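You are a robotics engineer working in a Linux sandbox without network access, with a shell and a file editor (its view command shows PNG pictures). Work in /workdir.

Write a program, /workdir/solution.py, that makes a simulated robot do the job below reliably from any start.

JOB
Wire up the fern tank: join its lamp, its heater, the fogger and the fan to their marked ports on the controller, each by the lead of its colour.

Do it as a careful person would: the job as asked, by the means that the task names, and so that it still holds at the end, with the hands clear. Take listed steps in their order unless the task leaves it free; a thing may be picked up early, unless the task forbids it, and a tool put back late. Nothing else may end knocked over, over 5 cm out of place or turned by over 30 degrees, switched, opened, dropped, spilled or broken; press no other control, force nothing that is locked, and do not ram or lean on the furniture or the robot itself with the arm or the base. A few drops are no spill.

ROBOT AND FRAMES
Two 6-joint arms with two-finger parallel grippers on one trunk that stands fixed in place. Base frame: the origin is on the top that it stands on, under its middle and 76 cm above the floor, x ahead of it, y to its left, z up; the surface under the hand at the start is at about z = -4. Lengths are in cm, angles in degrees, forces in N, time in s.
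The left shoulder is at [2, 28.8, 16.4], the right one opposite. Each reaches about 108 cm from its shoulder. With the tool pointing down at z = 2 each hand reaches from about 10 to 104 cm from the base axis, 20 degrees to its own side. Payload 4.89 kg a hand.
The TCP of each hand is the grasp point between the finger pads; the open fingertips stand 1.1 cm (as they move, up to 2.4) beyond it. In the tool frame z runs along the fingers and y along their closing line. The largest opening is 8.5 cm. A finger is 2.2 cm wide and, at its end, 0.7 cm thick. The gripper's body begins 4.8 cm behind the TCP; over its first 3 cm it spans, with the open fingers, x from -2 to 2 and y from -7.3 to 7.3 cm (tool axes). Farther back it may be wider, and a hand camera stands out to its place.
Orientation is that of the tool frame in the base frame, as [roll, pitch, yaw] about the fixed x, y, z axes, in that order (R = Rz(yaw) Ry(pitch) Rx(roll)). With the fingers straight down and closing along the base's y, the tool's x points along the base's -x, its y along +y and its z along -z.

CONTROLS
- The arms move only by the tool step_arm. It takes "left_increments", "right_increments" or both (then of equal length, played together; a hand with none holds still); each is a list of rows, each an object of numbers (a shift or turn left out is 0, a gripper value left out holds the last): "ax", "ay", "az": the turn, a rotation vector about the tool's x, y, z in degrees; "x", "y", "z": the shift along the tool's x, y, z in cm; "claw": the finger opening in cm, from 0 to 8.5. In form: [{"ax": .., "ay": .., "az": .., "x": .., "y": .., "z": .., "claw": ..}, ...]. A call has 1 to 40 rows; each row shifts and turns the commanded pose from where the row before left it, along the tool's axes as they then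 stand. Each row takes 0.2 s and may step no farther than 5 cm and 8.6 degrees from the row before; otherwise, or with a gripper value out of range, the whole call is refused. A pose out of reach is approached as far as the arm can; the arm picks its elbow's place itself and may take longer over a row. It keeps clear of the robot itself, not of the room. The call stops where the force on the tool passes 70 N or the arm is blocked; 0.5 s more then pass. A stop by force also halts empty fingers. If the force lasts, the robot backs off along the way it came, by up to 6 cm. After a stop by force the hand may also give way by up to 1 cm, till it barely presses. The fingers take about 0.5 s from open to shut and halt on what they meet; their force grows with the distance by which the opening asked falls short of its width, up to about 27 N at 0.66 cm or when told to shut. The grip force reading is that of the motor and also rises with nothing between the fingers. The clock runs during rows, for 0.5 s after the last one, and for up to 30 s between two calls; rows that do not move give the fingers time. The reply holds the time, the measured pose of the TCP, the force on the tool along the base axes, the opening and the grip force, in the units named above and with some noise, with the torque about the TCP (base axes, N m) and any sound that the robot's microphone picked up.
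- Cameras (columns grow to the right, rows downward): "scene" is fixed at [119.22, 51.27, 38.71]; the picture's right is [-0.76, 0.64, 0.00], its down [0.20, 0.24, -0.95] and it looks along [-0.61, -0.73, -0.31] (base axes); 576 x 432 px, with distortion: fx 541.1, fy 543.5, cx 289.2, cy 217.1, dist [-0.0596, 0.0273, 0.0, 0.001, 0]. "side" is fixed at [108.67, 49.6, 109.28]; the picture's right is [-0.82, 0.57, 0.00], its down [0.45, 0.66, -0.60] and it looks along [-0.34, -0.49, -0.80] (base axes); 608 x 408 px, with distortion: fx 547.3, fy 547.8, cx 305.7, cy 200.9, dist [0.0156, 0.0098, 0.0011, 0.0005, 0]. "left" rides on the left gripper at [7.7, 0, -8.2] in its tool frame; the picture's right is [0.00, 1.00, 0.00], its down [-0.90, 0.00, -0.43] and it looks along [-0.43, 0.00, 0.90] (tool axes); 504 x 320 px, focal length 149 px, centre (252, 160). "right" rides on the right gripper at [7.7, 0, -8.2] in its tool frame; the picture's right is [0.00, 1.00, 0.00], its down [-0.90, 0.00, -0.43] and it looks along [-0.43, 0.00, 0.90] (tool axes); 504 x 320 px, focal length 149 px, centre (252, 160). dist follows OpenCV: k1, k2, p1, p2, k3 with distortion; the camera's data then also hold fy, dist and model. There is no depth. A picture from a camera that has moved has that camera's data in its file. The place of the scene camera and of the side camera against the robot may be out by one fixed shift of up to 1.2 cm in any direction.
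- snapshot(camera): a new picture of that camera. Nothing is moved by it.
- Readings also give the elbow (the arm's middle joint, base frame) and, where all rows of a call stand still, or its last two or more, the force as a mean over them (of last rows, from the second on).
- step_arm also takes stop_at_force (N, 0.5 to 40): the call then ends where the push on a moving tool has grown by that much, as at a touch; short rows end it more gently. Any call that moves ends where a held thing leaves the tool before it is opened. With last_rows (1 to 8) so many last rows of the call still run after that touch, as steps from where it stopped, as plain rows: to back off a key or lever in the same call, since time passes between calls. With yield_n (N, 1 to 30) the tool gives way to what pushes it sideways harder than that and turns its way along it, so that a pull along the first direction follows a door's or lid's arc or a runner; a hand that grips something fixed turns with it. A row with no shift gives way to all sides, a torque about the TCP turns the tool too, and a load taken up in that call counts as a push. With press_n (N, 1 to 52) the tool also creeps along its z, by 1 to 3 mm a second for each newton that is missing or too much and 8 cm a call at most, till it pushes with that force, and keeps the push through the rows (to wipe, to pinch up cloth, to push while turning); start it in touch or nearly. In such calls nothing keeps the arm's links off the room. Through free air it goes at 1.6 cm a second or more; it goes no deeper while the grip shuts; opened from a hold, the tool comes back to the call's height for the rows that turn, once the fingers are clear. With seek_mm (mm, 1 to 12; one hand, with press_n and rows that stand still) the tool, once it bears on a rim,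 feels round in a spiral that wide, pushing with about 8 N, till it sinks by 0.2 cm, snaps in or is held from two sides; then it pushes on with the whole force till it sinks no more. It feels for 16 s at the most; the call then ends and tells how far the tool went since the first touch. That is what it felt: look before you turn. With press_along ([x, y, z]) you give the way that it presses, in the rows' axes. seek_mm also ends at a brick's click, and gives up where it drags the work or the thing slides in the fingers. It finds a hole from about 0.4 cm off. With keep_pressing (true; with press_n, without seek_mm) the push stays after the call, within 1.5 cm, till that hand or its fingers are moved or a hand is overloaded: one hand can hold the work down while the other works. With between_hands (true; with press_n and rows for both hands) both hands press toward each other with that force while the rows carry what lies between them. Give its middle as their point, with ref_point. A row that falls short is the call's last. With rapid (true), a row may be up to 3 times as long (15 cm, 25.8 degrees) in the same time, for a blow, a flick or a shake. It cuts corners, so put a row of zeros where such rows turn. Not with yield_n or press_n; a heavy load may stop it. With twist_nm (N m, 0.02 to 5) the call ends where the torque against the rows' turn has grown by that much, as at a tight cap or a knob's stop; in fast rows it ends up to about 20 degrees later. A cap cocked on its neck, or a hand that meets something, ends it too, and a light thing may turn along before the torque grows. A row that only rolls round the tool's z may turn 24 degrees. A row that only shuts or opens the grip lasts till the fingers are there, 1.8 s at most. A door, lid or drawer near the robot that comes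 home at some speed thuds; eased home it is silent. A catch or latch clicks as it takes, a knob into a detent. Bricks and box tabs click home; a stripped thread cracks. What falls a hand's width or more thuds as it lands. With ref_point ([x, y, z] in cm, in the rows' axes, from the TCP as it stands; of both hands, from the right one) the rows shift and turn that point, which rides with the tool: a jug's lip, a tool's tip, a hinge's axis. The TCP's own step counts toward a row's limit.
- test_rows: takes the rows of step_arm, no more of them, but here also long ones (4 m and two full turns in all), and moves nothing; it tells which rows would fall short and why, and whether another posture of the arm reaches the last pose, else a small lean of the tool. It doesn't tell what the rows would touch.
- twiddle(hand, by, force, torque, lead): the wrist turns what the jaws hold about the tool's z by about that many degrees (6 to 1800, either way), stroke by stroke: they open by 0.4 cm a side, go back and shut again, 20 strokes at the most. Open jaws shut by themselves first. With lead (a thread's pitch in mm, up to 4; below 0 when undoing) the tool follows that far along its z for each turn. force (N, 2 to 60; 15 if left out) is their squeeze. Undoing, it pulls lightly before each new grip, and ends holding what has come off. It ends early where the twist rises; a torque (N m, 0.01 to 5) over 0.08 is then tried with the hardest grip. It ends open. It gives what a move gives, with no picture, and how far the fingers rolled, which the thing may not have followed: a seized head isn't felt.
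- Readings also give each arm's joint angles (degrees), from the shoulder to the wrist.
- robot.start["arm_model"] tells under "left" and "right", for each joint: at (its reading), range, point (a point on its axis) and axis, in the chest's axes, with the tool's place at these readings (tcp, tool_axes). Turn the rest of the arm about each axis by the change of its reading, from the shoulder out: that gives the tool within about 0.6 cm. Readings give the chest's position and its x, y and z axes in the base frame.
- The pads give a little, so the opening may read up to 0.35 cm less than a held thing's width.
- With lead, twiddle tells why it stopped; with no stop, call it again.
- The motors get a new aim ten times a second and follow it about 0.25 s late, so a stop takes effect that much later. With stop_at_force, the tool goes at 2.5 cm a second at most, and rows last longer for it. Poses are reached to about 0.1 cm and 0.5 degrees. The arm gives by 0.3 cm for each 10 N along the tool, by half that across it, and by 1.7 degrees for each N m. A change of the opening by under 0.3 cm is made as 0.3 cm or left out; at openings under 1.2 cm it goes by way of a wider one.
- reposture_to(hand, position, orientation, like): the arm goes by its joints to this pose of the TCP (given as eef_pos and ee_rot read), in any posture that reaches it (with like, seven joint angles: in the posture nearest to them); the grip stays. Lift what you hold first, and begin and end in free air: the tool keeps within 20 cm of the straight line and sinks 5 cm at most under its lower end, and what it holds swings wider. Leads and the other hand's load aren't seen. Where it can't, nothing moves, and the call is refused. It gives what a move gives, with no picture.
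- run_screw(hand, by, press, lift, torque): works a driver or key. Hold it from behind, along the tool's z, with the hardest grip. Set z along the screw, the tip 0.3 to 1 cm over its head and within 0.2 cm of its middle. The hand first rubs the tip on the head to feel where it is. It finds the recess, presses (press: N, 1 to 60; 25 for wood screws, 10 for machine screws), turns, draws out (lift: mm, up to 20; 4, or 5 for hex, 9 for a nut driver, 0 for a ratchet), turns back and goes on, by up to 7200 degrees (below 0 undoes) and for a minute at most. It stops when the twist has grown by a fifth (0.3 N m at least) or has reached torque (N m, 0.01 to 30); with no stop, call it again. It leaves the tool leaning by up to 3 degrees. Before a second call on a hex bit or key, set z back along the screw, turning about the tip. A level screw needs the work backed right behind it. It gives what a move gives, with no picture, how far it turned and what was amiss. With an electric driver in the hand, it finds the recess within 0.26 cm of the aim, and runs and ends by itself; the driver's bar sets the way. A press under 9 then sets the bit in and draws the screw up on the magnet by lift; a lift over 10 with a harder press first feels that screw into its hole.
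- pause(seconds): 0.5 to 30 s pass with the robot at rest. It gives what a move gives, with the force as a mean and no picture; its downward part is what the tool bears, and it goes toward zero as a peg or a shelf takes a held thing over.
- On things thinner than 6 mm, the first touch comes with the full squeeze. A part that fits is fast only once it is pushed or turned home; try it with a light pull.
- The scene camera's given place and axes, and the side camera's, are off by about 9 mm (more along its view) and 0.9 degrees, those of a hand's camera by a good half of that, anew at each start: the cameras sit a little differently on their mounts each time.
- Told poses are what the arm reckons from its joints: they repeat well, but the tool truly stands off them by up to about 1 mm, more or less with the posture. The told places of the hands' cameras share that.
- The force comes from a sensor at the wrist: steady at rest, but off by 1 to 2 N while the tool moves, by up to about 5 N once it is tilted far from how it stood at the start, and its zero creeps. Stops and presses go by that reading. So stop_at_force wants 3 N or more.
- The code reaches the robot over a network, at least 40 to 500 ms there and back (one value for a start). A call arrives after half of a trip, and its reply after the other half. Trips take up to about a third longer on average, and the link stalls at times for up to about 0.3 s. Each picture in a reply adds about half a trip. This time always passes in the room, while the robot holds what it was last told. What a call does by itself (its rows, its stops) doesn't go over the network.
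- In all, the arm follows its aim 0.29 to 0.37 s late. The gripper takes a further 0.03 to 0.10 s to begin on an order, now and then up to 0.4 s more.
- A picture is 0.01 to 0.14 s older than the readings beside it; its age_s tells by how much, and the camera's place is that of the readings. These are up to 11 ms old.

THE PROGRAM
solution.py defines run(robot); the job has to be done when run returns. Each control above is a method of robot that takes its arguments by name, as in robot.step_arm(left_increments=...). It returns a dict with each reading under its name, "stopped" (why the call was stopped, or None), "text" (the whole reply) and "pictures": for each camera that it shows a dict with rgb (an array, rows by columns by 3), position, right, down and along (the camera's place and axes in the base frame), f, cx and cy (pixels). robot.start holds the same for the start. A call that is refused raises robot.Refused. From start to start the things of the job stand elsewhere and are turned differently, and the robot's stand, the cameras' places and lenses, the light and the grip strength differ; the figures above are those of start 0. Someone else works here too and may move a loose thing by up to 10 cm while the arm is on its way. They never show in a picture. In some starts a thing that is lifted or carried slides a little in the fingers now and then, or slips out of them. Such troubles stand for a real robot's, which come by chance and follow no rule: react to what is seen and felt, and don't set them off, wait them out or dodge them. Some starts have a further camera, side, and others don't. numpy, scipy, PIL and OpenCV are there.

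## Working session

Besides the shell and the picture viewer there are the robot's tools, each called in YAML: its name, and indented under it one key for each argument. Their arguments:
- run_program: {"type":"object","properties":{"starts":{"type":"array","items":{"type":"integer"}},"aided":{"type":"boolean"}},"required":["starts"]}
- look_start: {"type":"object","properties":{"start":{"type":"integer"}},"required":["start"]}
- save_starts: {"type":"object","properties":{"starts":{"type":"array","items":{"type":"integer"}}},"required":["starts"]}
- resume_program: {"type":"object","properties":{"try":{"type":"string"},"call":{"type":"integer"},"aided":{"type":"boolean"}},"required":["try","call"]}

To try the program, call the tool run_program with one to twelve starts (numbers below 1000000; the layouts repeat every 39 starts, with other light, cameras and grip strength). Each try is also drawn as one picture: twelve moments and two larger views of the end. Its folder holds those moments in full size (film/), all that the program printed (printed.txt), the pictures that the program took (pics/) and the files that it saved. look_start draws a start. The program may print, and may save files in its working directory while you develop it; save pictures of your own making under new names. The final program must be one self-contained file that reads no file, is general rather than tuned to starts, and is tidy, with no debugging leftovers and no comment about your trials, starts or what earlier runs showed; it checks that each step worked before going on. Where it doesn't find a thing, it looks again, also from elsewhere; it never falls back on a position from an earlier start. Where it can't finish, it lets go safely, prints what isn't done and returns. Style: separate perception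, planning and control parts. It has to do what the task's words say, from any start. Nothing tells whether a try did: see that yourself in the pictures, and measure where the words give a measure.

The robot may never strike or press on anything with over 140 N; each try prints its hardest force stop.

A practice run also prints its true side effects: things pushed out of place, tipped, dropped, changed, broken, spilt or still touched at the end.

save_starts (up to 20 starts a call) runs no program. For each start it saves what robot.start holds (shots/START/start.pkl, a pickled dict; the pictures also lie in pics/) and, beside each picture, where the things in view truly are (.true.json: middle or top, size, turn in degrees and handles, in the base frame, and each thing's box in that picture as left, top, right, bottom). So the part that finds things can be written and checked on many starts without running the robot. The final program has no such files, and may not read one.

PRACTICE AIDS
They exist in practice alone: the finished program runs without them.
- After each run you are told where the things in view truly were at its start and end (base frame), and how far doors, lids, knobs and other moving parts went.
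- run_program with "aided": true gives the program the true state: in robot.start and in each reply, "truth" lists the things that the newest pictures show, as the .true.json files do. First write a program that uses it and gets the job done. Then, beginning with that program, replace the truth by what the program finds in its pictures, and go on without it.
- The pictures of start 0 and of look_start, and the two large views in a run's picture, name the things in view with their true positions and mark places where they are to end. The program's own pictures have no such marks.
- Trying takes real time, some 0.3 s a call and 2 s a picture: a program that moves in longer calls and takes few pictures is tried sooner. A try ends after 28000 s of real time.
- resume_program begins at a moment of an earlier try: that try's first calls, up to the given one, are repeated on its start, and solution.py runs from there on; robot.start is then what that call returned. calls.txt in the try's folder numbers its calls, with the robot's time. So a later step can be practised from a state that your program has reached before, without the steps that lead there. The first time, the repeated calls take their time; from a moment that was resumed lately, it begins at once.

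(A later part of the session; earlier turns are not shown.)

```bash
cd /workdir && ls && wc -l src/*.py && cat src/a_base.py src/b_perc.py
```

```text
dev
old
pics
runs
shots
solution.py
src
start0
  130 src/a_base.py
  510 src/b_perc.py
  272 src/c_plan.py
  218 src/d_ctrl.py
  281 src/e_job.py
 1411 total
"""Wire up the fern tank: plug each coloured lead into its device and its controller port.

The hand cameras find the coloured labels and the loose plugs. Each plug is pinched by its sides, the
socket's hole is measured with the plug in hand, and the plug is pushed in until it is heard to snap.
A last look over all sockets finds plugs that have come out again.

Units are cm, degrees and N. Positions are in the base frame unless a name says otherwise.
"""
import itertools
from dataclasses import dataclass
from functools import lru_cache

import cv2
import numpy as np
from scipy import ndimage
from scipy.optimize import least_squares, minimize
from scipy.spatial.transform import Rotation

# ---------------------------------------------------------------------------
# Geometry of the kit and the hand
# ---------------------------------------------------------------------------

DEVICES = {"yellow": "lamp", "red": "heater", "blue": "fogger", "green": "fan"}
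TANK_PARTS = ("lamp", "heater")

UP = np.array([0.0, 0.0, 1.0])
TABLE_Z = -4.0
BOARD_Z = -3.0
PLUG_WIDTH = 1.3
PLUG_LENGTH = 2.7
BARREL_LENGTH = 0.9
PLUG_TIP = np.array([PLUG_LENGTH / 2 + BARREL_LENGTH, 0.0, 0.0])
CABLE_WIDTH = 0.4
TIPPING_HEIGHT = 8.0
LABEL_HALF_WIDTH = 1.8
LABEL_BELOW = 1.3
LABEL_ABOVE = 2.3
LABEL_REGION = np.array([[15.0, -45.0, -1.2], [110.0, -8.0, 15.0]])
BOARD_OUTLINE = np.array([[-49.0, -11.5], [33.0, 17.5]])
HOUSINGS = {
    "port": np.array([[0.0, -3.0, -4.0], [10.0, 3.0, 3.9]]),
    "heater": np.array([[0.0, -4.6, -4.0], [10.0, 15.6, 16.7]]),
    "lamp": np.array([[0.0, -4.6, -16.0], [10.0, 15.6, 3.4]]),
    "fogger": np.array([[0.0, -4.6, -4.0], [10.0, 4.6, 15.3]]),
    "fan": np.array([[0.0, -4.6, -4.0], [10.0, 4.6, 11.1]]),
}
SEATED_PLUG = np.array([[-3.5, -0.65, -0.65], [0.0, 0.65, 0.65]])
ROBOT_STAND = np.array([[-120.0, -60.0, -10.0], [-54.8, 90.0, 0.0]])
PAD_HALF_WIDTH = 1.1
PAD_THICKNESS = 0.65
PAD_BEVEL = 0.18
CAMERA_PLACE = np.array([7.7, 0.0, -8.2])
CAMERA_AXES = Rotation.from_euler("zy", [90.0, -25.5], degrees=True).as_matrix()


def turn(rotation_vector):
    return Rotation.from_rotvec(rotation_vector, degrees=True).as_matrix()


def turn_between(first, second):
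    """Rotation vector, in the axes of `first`, that takes it to `second`."""
    return Rotation.from_matrix(first.T @ second).as_rotvec(degrees=True)


def level(heading):
    """Axes of an upright thing whose x points along the heading."""
    return turn([0.0, 0.0, heading])


def wrap(angle):
    return (angle + 180.0) % 360.0 - 180.0


def box_corners(low, high):
    return np.array(list(itertools.product(*zip(low, high))), float)


def box_distance(points, box):
    """From each point to a box that is given by its lowest and its highest corner; below zero inside."""
    beyond = np.maximum(box[0] - points, points - box[1])
    return np.linalg.norm(np.maximum(beyond, 0), axis=-1) + np.minimum(beyond.max(-1), 0)


@dataclass
class Pose:
    position: np.ndarray
    axes: np.ndarray

    @property
    def heading(self):
        return np.degrees(np.arctan2(self.axes[1, 0], self.axes[0, 0]))

    def shifted(self, shift):
        return Pose(self.position + shift, self.axes)

    def points(self, local):
        return self.position + np.asarray(local) @ self.axes.T

    def carrying(self, local):
        """The pose of a thing that is fixed to this frame."""
        return Pose(self.points(local.position), self.axes @ local.axes)

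    def toward(self, other, share):
        return Pose(self.position + share * (other.position - self.position),
                    self.axes @ turn(share * turn_between(self.axes, other.axes)))

    def steps_to(self, other, shift, angle):
        return max(np.linalg.norm(other.position - self.position) / shift,
                   np.linalg.norm(turn_between(self.axes, other.axes)) / angle)


def fingertip_reach(opening):
    """How far the fingertips stand beyond the TCP; the fingers swing on parallel links."""
    return np.sqrt(5.75 ** 2 - (opening / 2 - 0.57) ** 2) - 3.3


def finger_parts(opening):
    """Corners of the convex parts of both fingers and the palm, in tool axes."""
    inner, tip = opening / 2, fingertip_reach(opening)
    swing = np.arcsin(3.7 / 5.75) - np.arcsin((inner - 0.57) / 5.75)
    knuckle_y, knuckle_z = 3.75 + 3.15 * np.cos(swing), -8.6 + 3.15 * np.sin(swing)
    profiles = [
        (PAD_HALF_WIDTH, [(inner, tip), (inner + PAD_THICKNESS, tip), (inner, tip - 3.8), (inner + 0.8, tip - 3.8)]),
        (0.8, [(inner + 0.7, tip - 1.0), (inner + 1.3, tip - 1.4), (inner + 3.1, tip - 4.8), (inner + 0.5, tip - 5.0)]),
        (1.2, [(inner + 3.1, tip - 4.8), (knuckle_y, knuckle_z), (3.0, -9.0), (inner + 1.5, tip - 5.0)]),
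        (1.9, [(inner + 0.1, tip - 4.2), (inner + 1.3, tip - 4.2), (2.0, -7.0), (0.7, -7.0)]),
    ]
    return [np.array([[x, side * y, z] for x in (-half, half) for y, z in profile])
            for half, profile in profiles for side in (-1, 1)] + [box_corners([-2.5, -3, -8], [2.5, 3, -4.8])]


# ---------------------------------------------------------------------------
# Perception
# ---------------------------------------------------------------------------

# The least colour index of a thin lead; wood is itself somewhat yellow and red.
LEAD_TINT = {"yellow": 0.42, "red": 0.42, "blue": 0.22, "green": 0.22}
# How far above the floor a loose plug may lie, on other cables.
PLUG_LIFTS = (0.0, 0.8, 1.6, 2.4, 3.2)


@dataclass
class Plug:
    colour: str
    middle: np.ndarray
    heading: float
    score: float = 1.0
    lift: float = 0.0


@dataclass(eq=False)
class Socket:
    """A marked socket; the heading is the way in, the housing a box in its axes from the hole."""
    colour: str
    hole: np.ndarray
    heading: float
    name: str = ""
    device: str = ""
    housing: tuple = ()
    filled: bool = False

    @property
    def tilts(self):
        """Whether a push tilts the device; then a plug may go far forward without being in the hole."""
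        return self.hole[2] > TIPPING_HEIGHT

    def local(self, points):
        return (points - self.hole) @ level(self.heading)


class Bench:
    """The board with its sockets, and the housings that the hands must keep clear of."""

    def __init__(self, labels):
        """`labels` holds the two sockets of each colour; the four closest together are the controller's."""
        def spread(choice):
            return np.ptp([socket.hole for socket in choice], axis=0).sum()

        ports = min(itertools.product(*labels.values()), key=spread)
        self.ports = {socket.colour: socket for socket in ports}
        self.inlets = {socket.colour: socket for pair in labels.values() for socket in pair if socket not in ports}
        self.sockets = [*self.ports.values(), *self.inlets.values()]
        for colour, name in DEVICES.items():
            port, inlet = self.ports[colour], self.inlets[colour]
            port.name, port.device, port.housing = f"controller's {name} port", "controller", HOUSINGS["port"]
            inlet.name, inlet.device, inlet.housing = name, "tank" if name in TANK_PARTS else name, HOUSINGS[name]
        holes = np.array([socket.hole for socket in self.sockets])
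        spans = (holes[:, None] - holes).reshape(-1, 3)
        spans = spans[spans[:, 0] > 10]
        self.heading = np.degrees(np.median(np.arctan2(spans[:, 1], spans[:, 0])))
        self.origin = np.mean([socket.hole for socket in ports], 0) * [1, 1, 0]
        for socket in self.sockets:
            socket.heading = self.heading - 90

    def move_device(self, socket, hole, heading):
        """Give a socket a new place; the other sockets of its device go along."""
        pivot, swing = socket.hole, heading - socket.heading
        for other in self.sockets:
            if other.device == socket.device:
                other.hole, other.heading = hole + level(swing) @ (other.hole - pivot), other.heading + swing

    def local(self, points):
        """Along the row of devices, out from their fronts and up, from the controller's middle."""
        return (points - self.origin) @ level(self.heading)

    def place(self, along, out, height):
        return self.origin + level(self.heading) @ [along, out, height]

    def in_front(self, points):
        """Whether the points lie out in front of the row of housings."""
        return (self.local(points)[..., 1] > 0) & (self.distance(points) > 0.3)

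    def floor(self, points):
        flat = self.local(points)[..., :2]
        return np.where(((flat > BOARD_OUTLINE[0]) & (flat < BOARD_OUTLINE[1])).all(-1), BOARD_Z, TABLE_Z)

    def ground(self, centre, reach, pitch, height):
        """A square grid of points round a place, at a height above the floor."""
        x, y = np.meshgrid(*(np.arange(c - reach, c + reach, pitch) for c in centre[:2]))
        return np.dstack([x, y, self.floor(np.dstack([x, y, 0 * x])) + height])

    def under_cables(self):
        """Places on the floor under the cables that hang from the filled sockets."""
        places = np.reshape([socket.hole - out * level(socket.heading)[:, 0]
                             for socket in self.sockets if socket.filled for out in range(14)], (-1, 3))
        places[:, 2] = self.floor(places)
        return places

    def distance(self, points):
        """From each point to the nearest housing."""
        return np.min([box_distance(socket.local(points), socket.housing) for socket in self.sockets], 0)

    def clutter_distance(self, points):
        """From each point to the robot's stand or the nearest plug that sits in a socket."""
        plugs = [box_distance(socket.local(points), SEATED_PLUG) for socket in self.sockets if socket.filled]
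        return np.min([box_distance(self.local(points), ROBOT_STAND), *plugs], 0)


class View:
    """One picture of a hand camera, with the camera's corrected place."""

    def __init__(self, picture, tool, mount, opening):
        self.rgb = np.asarray(picture["rgb"], np.float32)[..., :3]
        self.focal = np.array([picture["f"], picture.get("fy", picture["f"])])
        self.centre = np.array([picture["cx"], picture["cy"]])
        self.tool, self.opening = tool, opening
        self.remount(mount)
        self.covered = np.zeros(self.rgb.shape[:2], np.float32)
        self.cover([tool.points(corners) for corners in finger_parts(opening)])
        self.indices = {}

    def remount(self, mount):
        camera = self.tool.carrying(mount)
        self.position, self.axes = camera.position, camera.axes

    def project(self, points):
        local = (np.asarray(points) - self.position) @ self.axes
        return local[..., :2] / np.maximum(local[..., 2:], 0.1) * self.focal + self.centre

    def shows(self, points):
        """Whether the points lie in the picture and clear of the fingers."""
        u, v = np.moveaxis(self.project(points), -1, 0)
        height, width = self.rgb.shape[:2]
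        inside = (u > 8) & (u < width - 8) & (v > 8) & (v < height - 8)
        return inside & (sample(self.covered, np.stack([u, v], -1)) < 0.5)

    def cover(self, parts):
        """Mark what the hand's own parts, each given by its corners, hide."""
        for corners in parts:
            hull = cv2.convexHull(np.round(self.project(corners)).astype(np.int32))
            cv2.fillConvexPoly(self.covered, hull, 1.0)
        self.covered = cv2.dilate(self.covered, np.ones((7, 7), np.uint8))

    def ray(self, pixel):
        direction = self.axes @ np.append((np.asarray(pixel) - self.centre) / self.focal, 1.0)
        return direction / np.linalg.norm(direction)

    def index(self, colour):
        """How strongly each pixel shows the colour; independent of the light's strength."""
        if colour not in self.indices:
            r, g, b = cv2.split(cv2.GaussianBlur(self.rgb, (0, 0), 0.6))
            value = np.maximum(np.maximum(r, g), b) + 8
            if colour == "dark":
                self.indices[colour] = -value / np.median(value)
            else:
                self.indices[colour] = {
                    "yellow": 1.6 * (np.minimum(r, g) - b) - 0.22 * value,
                    "red": r - g - np.abs(g - b) + 0.08 * value,
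                    "green": 1.5 * (g - np.maximum(r, b)) + 0.05 * value,
                    "blue": 1.3 * (b - (r + g) / 2) + 0.1 * value,
                }[colour] / value
        return self.indices[colour]


def sample(image, pixels):
    pixels = np.asarray(pixels)
    values = ndimage.map_coordinates(image, pixels.reshape(-1, 2).T[::-1], order=1, mode="nearest")
    return values.reshape(pixels.shape[:-1])


def climb(score, start, steps):
    """The parameters near `start` with the highest score."""
    start, steps = np.asarray(start, float), np.asarray(steps, float)
    simplex = np.vstack([np.zeros(len(start)), np.eye(len(start))])
    found = minimize(lambda k: -score(start + k * steps), simplex[0], method="Nelder-Mead",
                     options={"initial_simplex": simplex, "xatol": 0.02, "fatol": 1e-4})
    return start + found.x * steps


def pad_edges(opening):
    """Points on the free edges of both finger pads: pairs along each edge, and a point inside."""
    tip, half = fingertip_reach(opening) - PAD_BEVEL, PAD_HALF_WIDTH
    first, second, inside = [], [], []
    for side in (-1, 1):
        inner, outer = side * opening / 2, side * (opening / 2 + PAD_THICKNESS)
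        for a, b, count in (([half, inner, tip], [half, outer, tip], 8),
                            ([half, inner, tip], [-half, inner, tip], 8),
                            ([-half, inner, tip], [-half, inner, tip - 3.0], 8),
                            ([half, outer, tip], [half, outer, tip - 1.0], 4)):
            points = np.linspace(a, b, count + 4)
            first.append(points[2:-2])
            second.append(points[3:-1])
            inside.append(np.tile([0.3, (inner + outer) / 2, tip - 1.0], (count, 1)))
    return np.array([np.vstack(part) for part in (first, second, inside)])


def calibrate_mount(views):
    """The camera's true pose on the hand, from the outline of the fingers, and how well that fits."""
    edges = [view.tool.points(pad_edges(view.opening)) for view in views]

    def mount(change):
        return Pose(CAMERA_PLACE + CAMERA_AXES @ change[:3], CAMERA_AXES @ turn([0.0, 0.0, change[3]]))

    def contrast(change, gap):
        scores = []
        for view, points in zip(views, edges):
            view.remount(mount(change))
            first, second, inside = view.project(points)
            normals = (second - first)[:, ::-1] * [1, -1]
            normals *= (np.sign(np.sum(normals * (first - inside), 1)) / np.linalg.norm(normals, axis=1))[:, None]
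            inner, outer = sample(view.index("dark"), [first - gap * normals, first + gap * normals])
            scores.append(np.tanh(1.5 * (inner - outer)).mean())
< truncated lines 358-375 >
...margin) + [[0, across, 0.7] for across in (-0.6, 0.6)]
    outside = rim(margin) + [[0, across, LABEL_ABOVE + margin] for across in (-0.9, 0.9)]
    return np.array(inside), np.array(outside)


def label_score(views, colour, holes, heading, margin):
    """How well a label with its hole at each of `holes` fits the pictures that show that place."""
    inside, outside = (holes[..., None, :] + points @ level(heading).T for points in label_points(margin))
    total, count = 0.0, 0.0
    for view in views:
        image = np.clip(view.index(colour), 0.25, 0.75)
        seen = view.shows(holes)
        step = sample(image, view.project(inside)) - sample(image, view.project(outside))
        total, count = total + seen * 2 * step.mean(-1), count + seen
    return total / np.maximum(count, min(len(views), 2))


def find_labels(views, colour, low, high, headings, most):
    """The best labels of a colour within a box, as (hole, heading)."""
    grid = np.stack(np.meshgrid(*(np.arange(a, b + 0.1, 0.9) for a, b in zip(low, high))), -1).reshape(-1, 3)
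    coloured = sum(view.shows(grid) * (sample(view.index(colour), view.project(grid - 0.8 * UP)) > 0.4)
                   for view in views)
    grid = grid[coloured >= min(len(views), 2)]
    scores = np.array([label_score(views, colour, grid, heading, 0.6) for heading in headings])
    found = []
    while len(found) < most and scores.size and scores.max() > 0.4:
        k, i = np.unravel_index(scores.argmax(), scores.shape)
        hole = climb(lambda p: label_score(views, colour, p, headings[k], 0.4), grid[i], [0.4] * 3)
        if label_score(views, colour, hole, headings[k], 0.5) > 0.55:
            found.append((hole, headings[k]))
        scores[:, np.linalg.norm(grid - grid[i], axis=1) < 6] = 0
    return found


def find_bench(views):
    """The bench, if the pictures show two labels of each colour."""
    labels = {colour: [Socket(colour, *label) for label in find_labels(views, colour, *LABEL_REGION, [-90], 2)]
              for colour in DEVICES}
    return Bench(labels) if all(len(pair) == 2 for pair in labels.values()) else None


def find_hole(view, colour, guess, heading, reach):
    """The ray through the dark hole on a label, looked for within `reach` of the guess."""
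    pitch = 0.04
    span = np.arange(-reach - 1.0, reach + 1.01, pitch)
    across, height = np.meshgrid(span, span)
    points = guess + np.dstack([0 * across, across, height]) @ level(heading).T
    chroma = np.clip(view.index(colour), 0, None) * view.rgb.max(2)
    pixels = view.project(points)
    patch = cv2.GaussianBlur(sample(chroma, pixels), (0, 0), 0.17 / pitch)
    tint = cv2.GaussianBlur(sample(view.index(colour), pixels), (0, 0), 0.1 / pitch)
    around = [np.round(0.72 / pitch * np.array([np.cos(a), np.sin(a)])).astype(int)
              for a in np.radians(np.arange(0, 360, 45))]
    ring = np.array([np.roll(patch, shift, (0, 1)) for shift in around])
    on_label = np.min([np.roll(tint, shift, (0, 1)) for shift in around], 0) > 0.38
    depth = (1 - patch / (ring.mean(0) + 1)) * on_label * (np.hypot(across, height) < reach)
    depth *= ring.min(0) > 0.6 * ring.mean(0)
    best = np.unravel_index(depth.argmax(), depth.shape)
    if depth[best] < 0.25 or patch[best] > ndimage.minimum_filter(patch, 7)[best] + 0.03 * ring.mean(0)[best]:
        return None
    weight = np.clip(depth - 0.6 * depth[best], 0, None) * (np.linalg.norm(points - points[best], axis=2) < 0.5)
    return view.ray(view.project(np.tensordot(weight, points, 2) / weight.sum()))


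def meet(rays, guess, doubt):
    """The point nearest to all rays (origin, direction); `doubt` is how far off the guess may be."""
    normal, target = np.eye(3) / doubt ** 2, guess / doubt ** 2
    for origin, direction in rays:
        across = (np.eye(3) - np.outer(direction, direction)) / (0.005 * np.linalg.norm(guess - origin)) ** 2
        normal, target = normal + across, target + across @ origin
    return np.linalg.solve(normal, target)


def outline(view, corners, count=36):
    """Evenly spread points on the outline of a convex body, and the outward normals there."""
    hull = cv2.convexHull(view.project(corners).astype(np.float32))[:, 0].astype(float)
    edges = np.roll(hull, -1, 0) - hull
    lengths = np.linalg.norm(edges, axis=1) + 1e-6
    ends = np.cumsum(lengths)
    along = (np.arange(count) + 0.5) / count * ends[-1]
    k = np.searchsorted(ends, along)
    tangents = edges[k] / lengths[k, None]
    return hull[k] + tangents * (along - ends[k] + lengths[k])[:, None], tangents[:, ::-1] * [1, -1]


def plug_score(views, colour, middle, axes, margin):
    """How well a plug's body, x toward its tip, fits the pictures."""
    half = np.array([PLUG_LENGTH, PLUG_WIDTH - 0.1, PLUG_WIDTH - 0.1]) / 2
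    corners = middle + box_corners(-half, half) @ axes.T
    scores = []
    for view in views:
        points, normals = outline(view, corners)
        gap = max(0.8, margin * view.focal[0] / np.linalg.norm(middle - view.position))
        inner, outer = sample(view.index(colour), [points - gap * normals, points + gap * normals])
        scores.append(np.mean(np.tanh(2 * (inner - outer)) * np.clip(inner / 0.4, 0, 1)))
    return np.mean(scores)


def cable_score(views, colour, middle, axes):
    """How surely a cable leaves the plug's rear end."""
    behind = np.arange(0.6, 4.0, 0.3)[:, None]
    aside = np.linspace(-1, 1, 15) * (0.1 + 0.35 * behind)
    points = middle + np.dstack([0 * aside - PLUG_LENGTH / 2 - behind, aside, 0 * aside - 0.1 * behind]) @ axes.T
    return np.mean([np.clip(sample(view.index(colour), view.project(points)).max(1), 0.2, 0.6) for view in views])


def fit_plug(views, colour, guess, lift):
    """Fit a plug that lies level at the height of the guess; one that is off the floor has to fit better."""
    def pose(p):
        return np.append(p[:2], guess[2]), level(p[2])

    def score(p, margin):
        return plug_score(views, colour, *pose(p), margin)

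    best = max((np.append(guess[:2] + shift * level(heading)[:2, 0], heading)
                for heading in range(0, 180, 15) for shift in (-0.6, 0.0, 0.6)), key=lambda p: score(p, 0.3))
    for margin in (0.3, 0.12):
        best = climb(lambda p: score(p, margin), best, [margin, margin, 20 * margin])
    best = max((best, best + [0, 0, 180]), key=lambda p: cable_score(views, colour, *pose(p)))
    return Plug(colour, pose(best)[0], wrap(best[2]), score(best, 0.25) - 0.06 * (lift > 0), lift)


def fit_plugs(views, colour, bench, centre, reach, lift):
    """Fit a plug to each blob of a colour at `lift` above the floor, within `reach` of a place."""
    pitch = 0.15
    ground = bench.ground(centre, reach, pitch, PLUG_WIDTH / 2 + lift)
    seen = np.array([view.shows(ground) for view in views])
    tint = np.array([sample(view.index(colour), view.project(ground)) > 0.4 for view in views])
    solid = (tint | ~seen).all(0) & seen.any(0) & bench.in_front(ground)
    thickness = ndimage.gaussian_filter(ndimage.distance_transform_edt(solid) * pitch, 2)
    peaks = (thickness > 0.34) & (thickness < 1.3) & (thickness == ndimage.maximum_filter(thickness, 21))
    return [fit_plug([view for view in views if view.shows(guess)], colour, guess, lift)
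            for guess in ground[peaks][:16]]


def find_plugs(views, colour, bench, centre, reach, lifts=PLUG_LIFTS):
    """The loose plugs of a colour within `reach` of a place, best first."""
    fits = [fit for lift in lifts for fit in fit_plugs(views, colour, bench, centre, reach, lift)]
    found = []
    for plug in sorted(fits, key=lambda fit: -fit.score):
        # What is raised and close to a housing is a label, or a plug in its socket.
        loose = bench.in_front(plug.middle) and (not plug.lift or bench.distance(plug.middle) > 3)
        distinct = all(np.linalg.norm(plug.middle - other.middle) > 2.5 + 2 * abs(plug.lift - other.lift)
                       for other in found)
        if plug.score > 0.45 and loose and distinct:
            found.append(plug)
    return found


def blend_fits(close, earlier):
    """A picture from behind tells a plug's place along its axis poorly; an earlier fit that agrees helps."""
    axes = level(close.heading)
    along, across, _ = (earlier.middle - close.middle) @ axes
    if abs(along) < 1.6 and abs(across) < 0.8 and abs(wrap(close.heading - earlier.heading)) < 25:
        close.middle = close.middle + 0.85 * along * axes[:, 0]
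    return close


def lead_marks(views, colour, points):
    """For each picture, whether it shows a lead of the colour at each of the points."""
    def tint(view):
        image = view.index(colour)
        if colour == "yellow":
            # The blurred edge of a green lead on wood looks yellow.
            image = image * (ndimage.maximum_filter(view.index("green"), 5) < LEAD_TINT["green"])
        return ndimage.maximum_filter(image, 3)

    return np.array([sample(tint(view), view.project(points)) > LEAD_TINT[colour] for view in views])


def find_litter(views, colour, bench, centre, reach):
    """Places on the ground, within `reach` of a place, that leads of the other colours cover."""
    ground = bench.ground(centre, reach, 0.25, CABLE_WIDTH / 2)
    seen = np.array([view.shows(ground) for view in views])
    marks = np.array([lead_marks(views, other, ground) for other in DEVICES if other != colour])
    return ground[(marks | ~seen).all(1).any(0) & seen.any(0) & bench.in_front(ground)]


def find_cable(views, plug, bench):
    """Places where a plug's own cable lies on the ground, clear of other leads, with its heading; nearest first."""
    pitch = 0.2
    ground = bench.ground(plug.middle, 26, pitch, CABLE_WIDTH / 2)
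    distances = np.linalg.norm(ground - plug.middle, axis=2)
    marks = lead_marks(views, plug.colour, ground)
    cable = np.zeros_like(marks[0])
    for view, mark in zip(views, marks):
        aside = np.linalg.norm(np.cross(ground - plug.middle, view.ray(view.project(plug.middle))), axis=2)
        pieces = ndimage.label(mark | (aside < 1.5), np.ones((3, 3)))[0]
        cable |= pieces == pieces.flat[aside.argmin()]
    others = np.any([lead_marks(views, other, ground) for other in DEVICES if other != plug.colour], (0, 1))
    free = cable & marks.all(0) & (ndimage.distance_transform_edt(~others) * pitch > 1.8)
    found = []
    for distance in range(4, 25, 2):
        stretch = ground[free & (np.abs(distances - distance) < 1)]
        if len(stretch) > 12:
            spread, axes = np.linalg.eigh(np.cov(stretch[:, :2].T))
            if spread[0] < 0.1 < spread[1]:
                found.append((stretch.mean(0), np.degrees(np.arctan2(axes[1, 1], axes[0, 1]))))
    return found


def sign_of_slide(views, colour, held):
    """How much better the held plug fits the pictures well off its supposed place in the fingers than near it."""
    def score(view, shift, pitch):
        plug = view.tool.carrying(held)
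        across = np.cross(plug.position - view.position, plug.axes[:, 1])
        middle = plug.position + shift * across / np.linalg.norm(across)
        return plug_score([view], colour, middle, plug.axes @ turn([0, pitch, 0]), 0.12)

    shifts = np.arange(-1.4, 1.41, 0.07)
    scores = np.array([np.mean([score(view, shift, pitch) for view in views for pitch in (-4, 4)]) for shift in shifts])
    return scores.max() - scores[np.abs(shifts) < 0.33].max()


def sight_hole(view, socket, reach):
    """The ray through a socket's hole, if the picture shows it from near by and from the front."""
    sight = socket.hole - view.position
    distance = np.linalg.norm(sight)
    if view.shows(socket.hole) and distance < 32 and sight @ level(socket.heading)[:, 0] > 0.45 * distance:
        return find_hole(view, socket.colour, socket.hole, socket.heading, reach)
    return None


def measure_hole(views, socket, sightings=2):
    """Where a socket's hole is, if enough of the pictures show it; else None."""
    rays = [(view.position, sight_hole(view, socket, 1.5)) for view in views]
    rays = [ray for ray in rays if ray[1] is not None]
    return meet(rays, socket.hole, 0.75) if len(rays) >= sightings else None


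def measure_heading(views, socket, noise):
    """The way into a socket, from the direction of its label's lower edge; a change within `noise` is ignored."""
    headings = socket.heading + np.arange(-30, 30.1, 0.5)
    across, height = np.meshgrid(np.linspace(-1.4, 1.4, 15), np.arange(-0.5, 0.51, 0.04) - LABEL_BELOW)
    edge = np.dstack([0 * across, across, height])
    points = np.array([socket.hole + edge @ level(heading).T for heading in headings])
    scores = 0 * headings
    for view in views:
        tint = sample(view.index(socket.colour), view.project(points)) * view.shows(points).all(1, keepdims=True)
        scores += (tint[:, 5:] - tint[:, :-5]).mean(2).max(1)
    best = headings[scores.argmax()]
    return best if abs(best - socket.heading) > noise else socket.heading


def find_socket_again(views, socket, bench):
    """Look round a socket's last known place for its label, in case the device has been moved."""
    reach = np.array([12.0, 12.0, 0.0])
    twin = next(other for other in bench.sockets if other.colour == socket.colour and other is not socket)
    headings = bench.heading - 90 + np.arange(-45, 46, 15)
    for label in find_labels(views, socket.colour, socket.hole - reach, socket.hole + reach, headings, 2):
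        found = Socket(socket.colour, *label)
        if np.linalg.norm(found.hole - twin.hole) > 3:
            hole = measure_hole(views, found)
            found.hole = found.hole if hole is None else hole
            bench.move_device(socket, found.hole, measure_heading(views, found, 0))
            return


def refine_mount(mount, views, sockets):
    """Adjust the camera's pose about the fingertips, and the holes, until the rays through each hole meet."""
    sights = [(view, k, sight_hole(view, socket, 1.5)) for view in views for k, socket in enumerate(sockets)]
    sights = [(view, k, view.project(view.position + ray)) for view, k, ray in sights if ray is not None]
    pivot = np.array([0.0, 0.0, fingertip_reach(PLUG_WIDTH)])
    holes = np.array([socket.hole for socket in sockets])
    doubts = np.array([0.1, 0.1, 0.15] + [0.8] * 3 + [1.0] * holes.size)

    def moved(change):
        swing = mount.axes @ turn(change[3:6]) @ mount.axes.T
        return Pose(pivot + swing @ (mount.position - pivot) + mount.axes @ change[:3], swing @ mount.axes)

    def errors(change):
        places = holes + change[6:].reshape(-1, 3)
        for view in views:
            view.remount(moved(change))
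        misses = [(view.project(places[k]) - pixel) / 0.3 for view, k, pixel in sights]
        return np.concatenate([*misses, change / doubts])

    change = least_squares(errors, 0 * doubts, loss="soft_l1").x
    for socket, shift in zip(sockets, change[6:].reshape(-1, 3)):
        socket.hole = socket.hole + shift
    return moved(change)
```

```bash
cd /workdir && cat src/c_plan.py
```

```text
# ---------------------------------------------------------------------------
# Planning
# ---------------------------------------------------------------------------

GRASP_TILT = 30.0
GRASP_OPENING = 2.8
GRASP_SETBACK = 0.25
ELBOW_CEILING = 45.2
FOREARM_RADIUS = 6.3
NO_LITTER = np.zeros((0, 3))
ROLLS = sorted(range(-45, 46, 5), key=abs)


class Trouble(Exception):
    """A step did not work."""


@dataclass
class Grasp:
    """Only a square grasp holds a plug well enough to push it home."""
    pose: Pose
    above: Pose
    opening: float
    square: bool


def grip(heading, tilt, roll=0.0):
    """Tool axes facing along the heading, camera behind: leaning back by tilt and sideways by roll."""
    return level(heading) @ turn([roll, 0, 0]) @ np.diag([-1.0, 1.0, -1.0]) @ turn([0, -tilt, 0])


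def is_square(skew, roll, tilt):
    return tilt == GRASP_TILT and abs(roll) <= (10 if abs(skew) <= 8 else 5)


def posture(base, shoulder, elbow, pitch, side, spin):
    """Joint angles; pitch is how far the tool is raised from straight down."""
    return np.array([base, shoulder, 0.0, elbow, shoulder + elbow + pitch, side, spin])


# Skew, roll and tilt of the hand against a plug, best first.
GRASP_ANGLES = sorted(
    itertools.product((0, 8, -8, 16, -16, 24, -24), range(-25, 26, 5), np.arange(GRASP_TILT, -31, -15)),
    key=lambda a: (not is_square(*a), abs(a[0]) + 2 * abs(a[1]) + 2 * (GRASP_TILT - a[2])))
SQUARE_ANGLES = [angles for angles in GRASP_ANGLES if is_square(*angles)]
# Fingers that lean sideways would shut above a thin cable.
CABLE_ANGLES = list(itertools.product((0, 25, -25, 50, -50), [0], (GRASP_TILT, 10, 45)))

LEFT_GATE = Pose(np.array([48.0, 10.0, 22.0]), grip(-90, 10))
LEFT_REST = Pose(np.array([45.0, 55.0, 28.0]), grip(0, 0))
RIGHT_GATE = posture(18, 50, 58, 50, 90, 114)
RIGHT_REST = posture(-4, 50, 58, 50, 90, 114)

# Rows of positions from which the left hand looks for the bench, clear of the right hand.
SURVEY_STATIONS = [[(45, 2, 12), (62, 2, 12), (79, 2, 12)],
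                   [(83, 0, 10), (70, 0, 10), (54, 0, 10), (38, 0, 10)],
                   [(40, 6, 16), (56, 6, 16), (72, 6, 16), (84, 6, 16)]]
# Along the bench, out from it, height, skew and tilt.
SIGHTING_STATIONS = [(-9, 8, 4, 25, 35), (-3, 5, 6, 0, 42), (5, 9, 3, 0, 12), (12, 6, 5, -25, 35)]
INSPECTION_STATIONS = [(-30, 9, 8, 0, 12), (-17, 9, 8, 0, 12), (2, 8, 8, 0, 25), (4, 9, 17, 0, 35)]
# Where else to look for a plug: along the bench from where it was expected, and out from the bench.
SEARCH_STEPS = [(0, 24), (-16, 9), (16, 9), (-16, 24), (16, 24), (-32, 14), (32, 14)]


class Kinematics:
    MOVING = [0, 1, 3, 4, 5, 6]

    def __init__(self, model, chest, elbow_ceiling):
        self.zero, self.range = np.array(model["at"]), np.array(model["range"])
        self.pivots, self.axes = np.array(model["point"]) + chest, np.array(model["axis"])
        self.tool = Pose(np.array(model["tcp"]) + chest, np.array(model["tool_axes"]).T)
        self.elbow_ceiling = elbow_ceiling

    def forward(self, joints):
        """The tool's pose, and each moving joint's pivot and axis."""
        rotation, shift, pivots, axes = np.eye(3), np.zeros(3), [], []
        for k in self.MOVING:
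            pivots.append(rotation @ self.pivots[k] + shift)
            axes.append(rotation @ self.axes[k] / np.linalg.norm(self.axes[k]))
            step = cv2.Rodrigues(axes[-1] * np.radians(joints[k] - self.zero[k]))[0]
            rotation, shift = step @ rotation, step @ (shift - pivots[-1]) + pivots[-1]
        return Pose(rotation @ self.tool.position + shift, rotation @ self.tool.axes), np.array(pivots), np.array(axes)

    def solve(self, pose, near):
        """Joint angles for a pose, not fully stretched and with the elbow low enough; else None."""
        joints = np.array(near, float)
        for _ in range(60):
            reached, pivots, axes = self.forward(joints)
            error = np.append(pose.position - reached.position, 30 * cv2.Rodrigues(pose.axes @ reached.axes.T)[0])
            if np.linalg.norm(error) < 0.01:
                in_range = np.all((joints >= self.range[:, 0]) & (joints <= self.range[:, 1]))
                return joints if in_range and joints[3] > 24 and pivots[2, 2] < self.elbow_ceiling else None
            jacobian = np.vstack([np.cross(axes, reached.position - pivots).T, 30 * axes.T])
            change = np.degrees(jacobian.T @ np.linalg.solve(jacobian @ jacobian.T + np.eye(6), error))
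            joints[self.MOVING] += change * min(1.0, 15 / np.abs(change).max())
            joints[3] = max(joints[3], 10.0)
        return None

    def poses(self, postures):
        return [self.forward(joints)[0] for joints in postures]


def sweep(first, last):
    """The postures on the way while all joints move evenly from one posture to another."""
    return list(np.linspace(first, last, int(np.abs(last - first).max() / 2) + 2)[1:])


@lru_cache
def hand_points(opening):
    """Points over the surface of the hand and wrist, in tool axes."""
    parts = finger_parts(opening) + [box_corners([6.0, -2.0, -10.0], [9.4, 2.0, -7.0]),
                                     box_corners([-6.8, -2.0, -13.0], [-4.0, 2.0, -8.5])]
    points = [np.linspace(a, b, 4) for corners in parts for a, b in itertools.combinations(corners, 2)]
    angles = np.radians(np.arange(0, 360, 30))
    points += [np.c_[4.4 * np.cos(angles), 4.4 * np.sin(angles), 0 * angles + z] for z in range(-9, -31, -2)]
    return np.unique(np.vstack(points).round(1), axis=0)


def route_under_shelf(joints):
    """Postures that bring the right arm from between the wall, a bracket and the shelf to under that shelf."""
    base, shoulder, _, elbow, _, _, spin = joints
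    route = []
    if shoulder + elbow < 92:
        # The wrist stands as high as the shelf: it first backs away and sinks.
        route += [posture(base + 4, shoulder - 4, bend, 0, 90, spin) for bend in (elbow + 8, 136)]
        elbow = 130
    if shoulder < -5:
        route += [posture(base, shoulder, elbow + 15, 45, 80, spin), posture(base, shoulder, 156, 70, 70, 0),
                  posture(-36, shoulder, 156, 70, 62, 0), posture(-36, -9, 156.5, 75, 62, 0),
                  posture(-22, 3, 156, 75, 62, 0), posture(0, 5, 148, 70, 62, 0)]
    else:
        route += [posture(base, shoulder, elbow + 1, 25, 90, spin), posture(base, 4, 135, 65, 80, spin)]
    return route + [posture(25, 6, 140, 65, 80, 10), posture(51, 8, 120, 20, 90, 30), posture(51, 30, 88, 0, 90, 40),
                    posture(51, 56, 48, 0, 90, 80), posture(24, 56, 48, 0, 90, 114)]


class Planner:
    """Finds poses and paths for one hand that are in reach and clear of the housings."""

    def __init__(self, kinematics, bench, seed):
        self.kinematics, self.bench, self.seed = kinematics, bench, seed

    def forearm_gap(self, postures):
        """How near the forearm's far end comes to a housing."""
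        ends = np.array([self.kinematics.forward(joints)[1][3] for joints in postures])
        return self.bench.distance(ends).min() - FOREARM_RADIUS

    def solve(self, pose, near):
        joints = self.kinematics.solve(pose, near)
        return joints if joints is not None and self.forearm_gap([joints]) > 0.6 else None

    def reaches(self, *poses):
        return all(self.solve(pose, self.seed) is not None for pose in poses)

    def clearance(self, poses, opening):
        points = hand_points(opening)
        return min(self.bench.distance(pose.points(points)).min() for pose in poses)

    def least_roll(self, poses_for):
        """The sideways lean nearest to none at which all of `poses_for(roll)` are in reach."""
        for roll in ROLLS:
            if self.reaches(*poses_for(roll)):
                return roll
        raise Trouble("a place is out of reach")

    def reachable(self, position, heading, tilt):
        """A pose in reach at the position, or else as little nearer to the robot as it takes."""
        for back, roll in itertools.product(range(0, 25, 4), ROLLS):
            pose = Pose(position - back * level(self.bench.heading)[:, 0], grip(heading, tilt, roll))
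            if self.reaches(pose):
                return pose
        raise Trouble("a place is out of reach")

    def grasp(self, plug, litter, angles=GRASP_ANGLES):
        """The best way to take a plug; where another lead lies beside it, the fingertips stay above that."""
        beside = np.abs((litter - plug.middle) @ level(plug.heading) + [0.6, 0, 0])
        crowded = np.sum((beside[:, 0] < 1.3) & (beside[:, 1] < 2.0)) > 3
        for skew, roll, tilt in angles:
            opening = GRASP_OPENING + abs(skew) / 60
            axes = grip(plug.heading + skew, tilt, roll)
            tips = np.vstack(finger_parts(opening - 0.6)[:2]) @ axes.T
            pinch = plug.middle - GRASP_SETBACK * level(plug.heading)[:, 0]
            position = pinch - axes @ [-0.1, 0, fingertip_reach(PLUG_WIDTH) - 0.5]
            position[2] = plug.middle[2] - PLUG_WIDTH / 2 + 0.1 + crowded * CABLE_WIDTH - tips[:, 2].min()
            pose = Pose(position, axes)
            above = pose.shifted(4.5 * level(plug.heading + skew) @ turn([roll, 0, 0]) @ UP)
            points = np.vstack([pose.toward(above, share).points(hand_points(opening)) for share in (0, 0.5, 1)])
            if (self.bench.distance(points).min() > 0.6 and self.bench.clutter_distance(points).min() > 0.4
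                    and self.reaches(pose, above)):
                return Grasp(pose, above, opening, not crowded and is_square(skew, roll, tilt))
        return None

    def cable_grasp(self, places):
        """A way to take a cable at the first of the places, each with its heading, that allows it."""
        stand_ins = (Plug("", place + (PLUG_WIDTH - CABLE_WIDTH) / 2 * UP, heading + flip)
                     for place, heading in places for flip in (0, 180))
        return next(filter(None, (self.grasp(plug, NO_LITTER, CABLE_ANGLES) for plug in stand_ins)), None)

    def resting_pose(self, held, near, heading, view, litter):
        """A pose that lays the held plug on clear ground near a place, to be taken squarely even if it shifts."""
        along = np.clip(self.bench.local(near)[0], -42, 14) + np.arange(-4, 11, 2)
        places = np.array([self.bench.place(a, out, 0) for a in along for out in (7, 9, 11, 13, 22, 24, 26, 28)])
        places[:, 2] = self.bench.floor(places) + PLUG_WIDTH / 2
        room = np.linalg.norm(places[:, None] - litter, axis=2).min(1, initial=3.5)
        costs = np.linalg.norm((places - near)[:, :2], axis=1) - 12 * room + 15 * ~view.shows(places)
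        options = itertools.product(range(len(places)), (0, 30, -30, 60, -60, 90, -90, 135, -135))
        for k, change in sorted(options, key=lambda o: costs[o[0]] + abs(o[1]) / 10)[:120]:
            axes = level(heading + change) @ held.axes.T
            pose = Pose(places[k] - axes @ held.position, axes)
            poses = pose, pose.shifted(5 * UP)
            grasps = (self.grasp(Plug("", places[k], heading + change + spring), litter, SQUARE_ANGLES)
                      for spring in (-24, 24))
            room_ahead = self.bench.distance(places[k] + 6 * level(heading + change)[:, 0])
            if (room_ahead > 2 and self.clearance(poses, GRASP_OPENING) > 1.5 and self.reaches(*poses)
                    and all(grasp and grasp.square for grasp in grasps)):
                return pose
        raise Trouble("there is no room to lay the plug down")

    def viewpoint(self, held, socket, side):
        """A pose with the held plug beside a socket, from which the camera sees the hole past the fingers."""
        def pose(roll):
            axes = level(socket.heading) @ turn([roll, 0, 0])
            height = max(3.5, (2.5 - 4.2 * side * axes[2, 1]) / axes[2, 2])
            return holding_pose(held, socket.hole + axes @ [-2.8, 4.2 * side, height], socket.heading, roll)

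        return pose(self.least_roll(lambda roll: [pose(roll)]))

    def way_in(self, held, socket):
        """A function that gives the tool's pose for a place of the held plug's tip: into, across and up from a hole."""
        def pose(offset, roll):
            return holding_pose(held, socket.hole + level(socket.heading) @ offset, socket.heading, roll)

        least = self.least_roll(lambda roll: [pose([1.2, 0, 0], roll), pose([-3, 0, 3], roll)])
        return lambda *offset: pose(offset, least)

    def path(self, joints, goal, opening):
        """Poses from the present posture to the goal; by way of the free lane if a housing is in the way."""
        start = self.kinematics.forward(joints)[0]
        needed = min(1.5, self.clearance([start, goal], opening) - 0.2)
        for out in (None, 9.0, 14.0):
            stops = [start, goal] if out is None else [start, self.in_lane(start, out), self.in_lane(goal, out), goal]
            vias = [a.toward(b, share) for a, b in zip(stops, stops[1:])
                    for share in np.linspace(0, 1, int(a.steps_to(b, 6, 25)) + 2)[1:]]
            postures = [joints]
            for via in vias:
                solved = self.solve(via, postures[-1])
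                if solved is not None:
                    postures += sweep(postures[-1], solved)
            poses = self.kinematics.poses(postures[1:])
            if (solved is not None and self.clearance(poses, opening) > needed
                    and self.forearm_gap(postures) > min(0.3, self.forearm_gap([joints]) - 0.1)):
                return poses
        raise Trouble("no clear path")

    def in_lane(self, pose, out):
        along, present, height = self.bench.local(pose.position)
        return Pose(self.bench.place(along, max(out, present), height), pose.axes)


def pinched(tool, plug):
    """Where a plug sits in the tool's axes once the pads have shut on its sides."""
    x, _, z = tool.axes.T @ level(plug.heading)[:, 0]
    position = tool.axes.T @ (plug.middle - tool.position) * [1, 0, 1]
    return Pose(position, np.diag([-1.0, 1.0, -1.0]) @ turn([0, np.degrees(np.arctan2(z, -x)), 0]))


def holding_pose(held, tip, heading, roll):
    """The tool pose that puts the held plug's tip at a place, pointing level along the heading."""
    axes = level(heading) @ turn([roll, 0, 0]) @ held.axes.T
    return Pose(tip - axes @ held.points(PLUG_TIP), axes)
```

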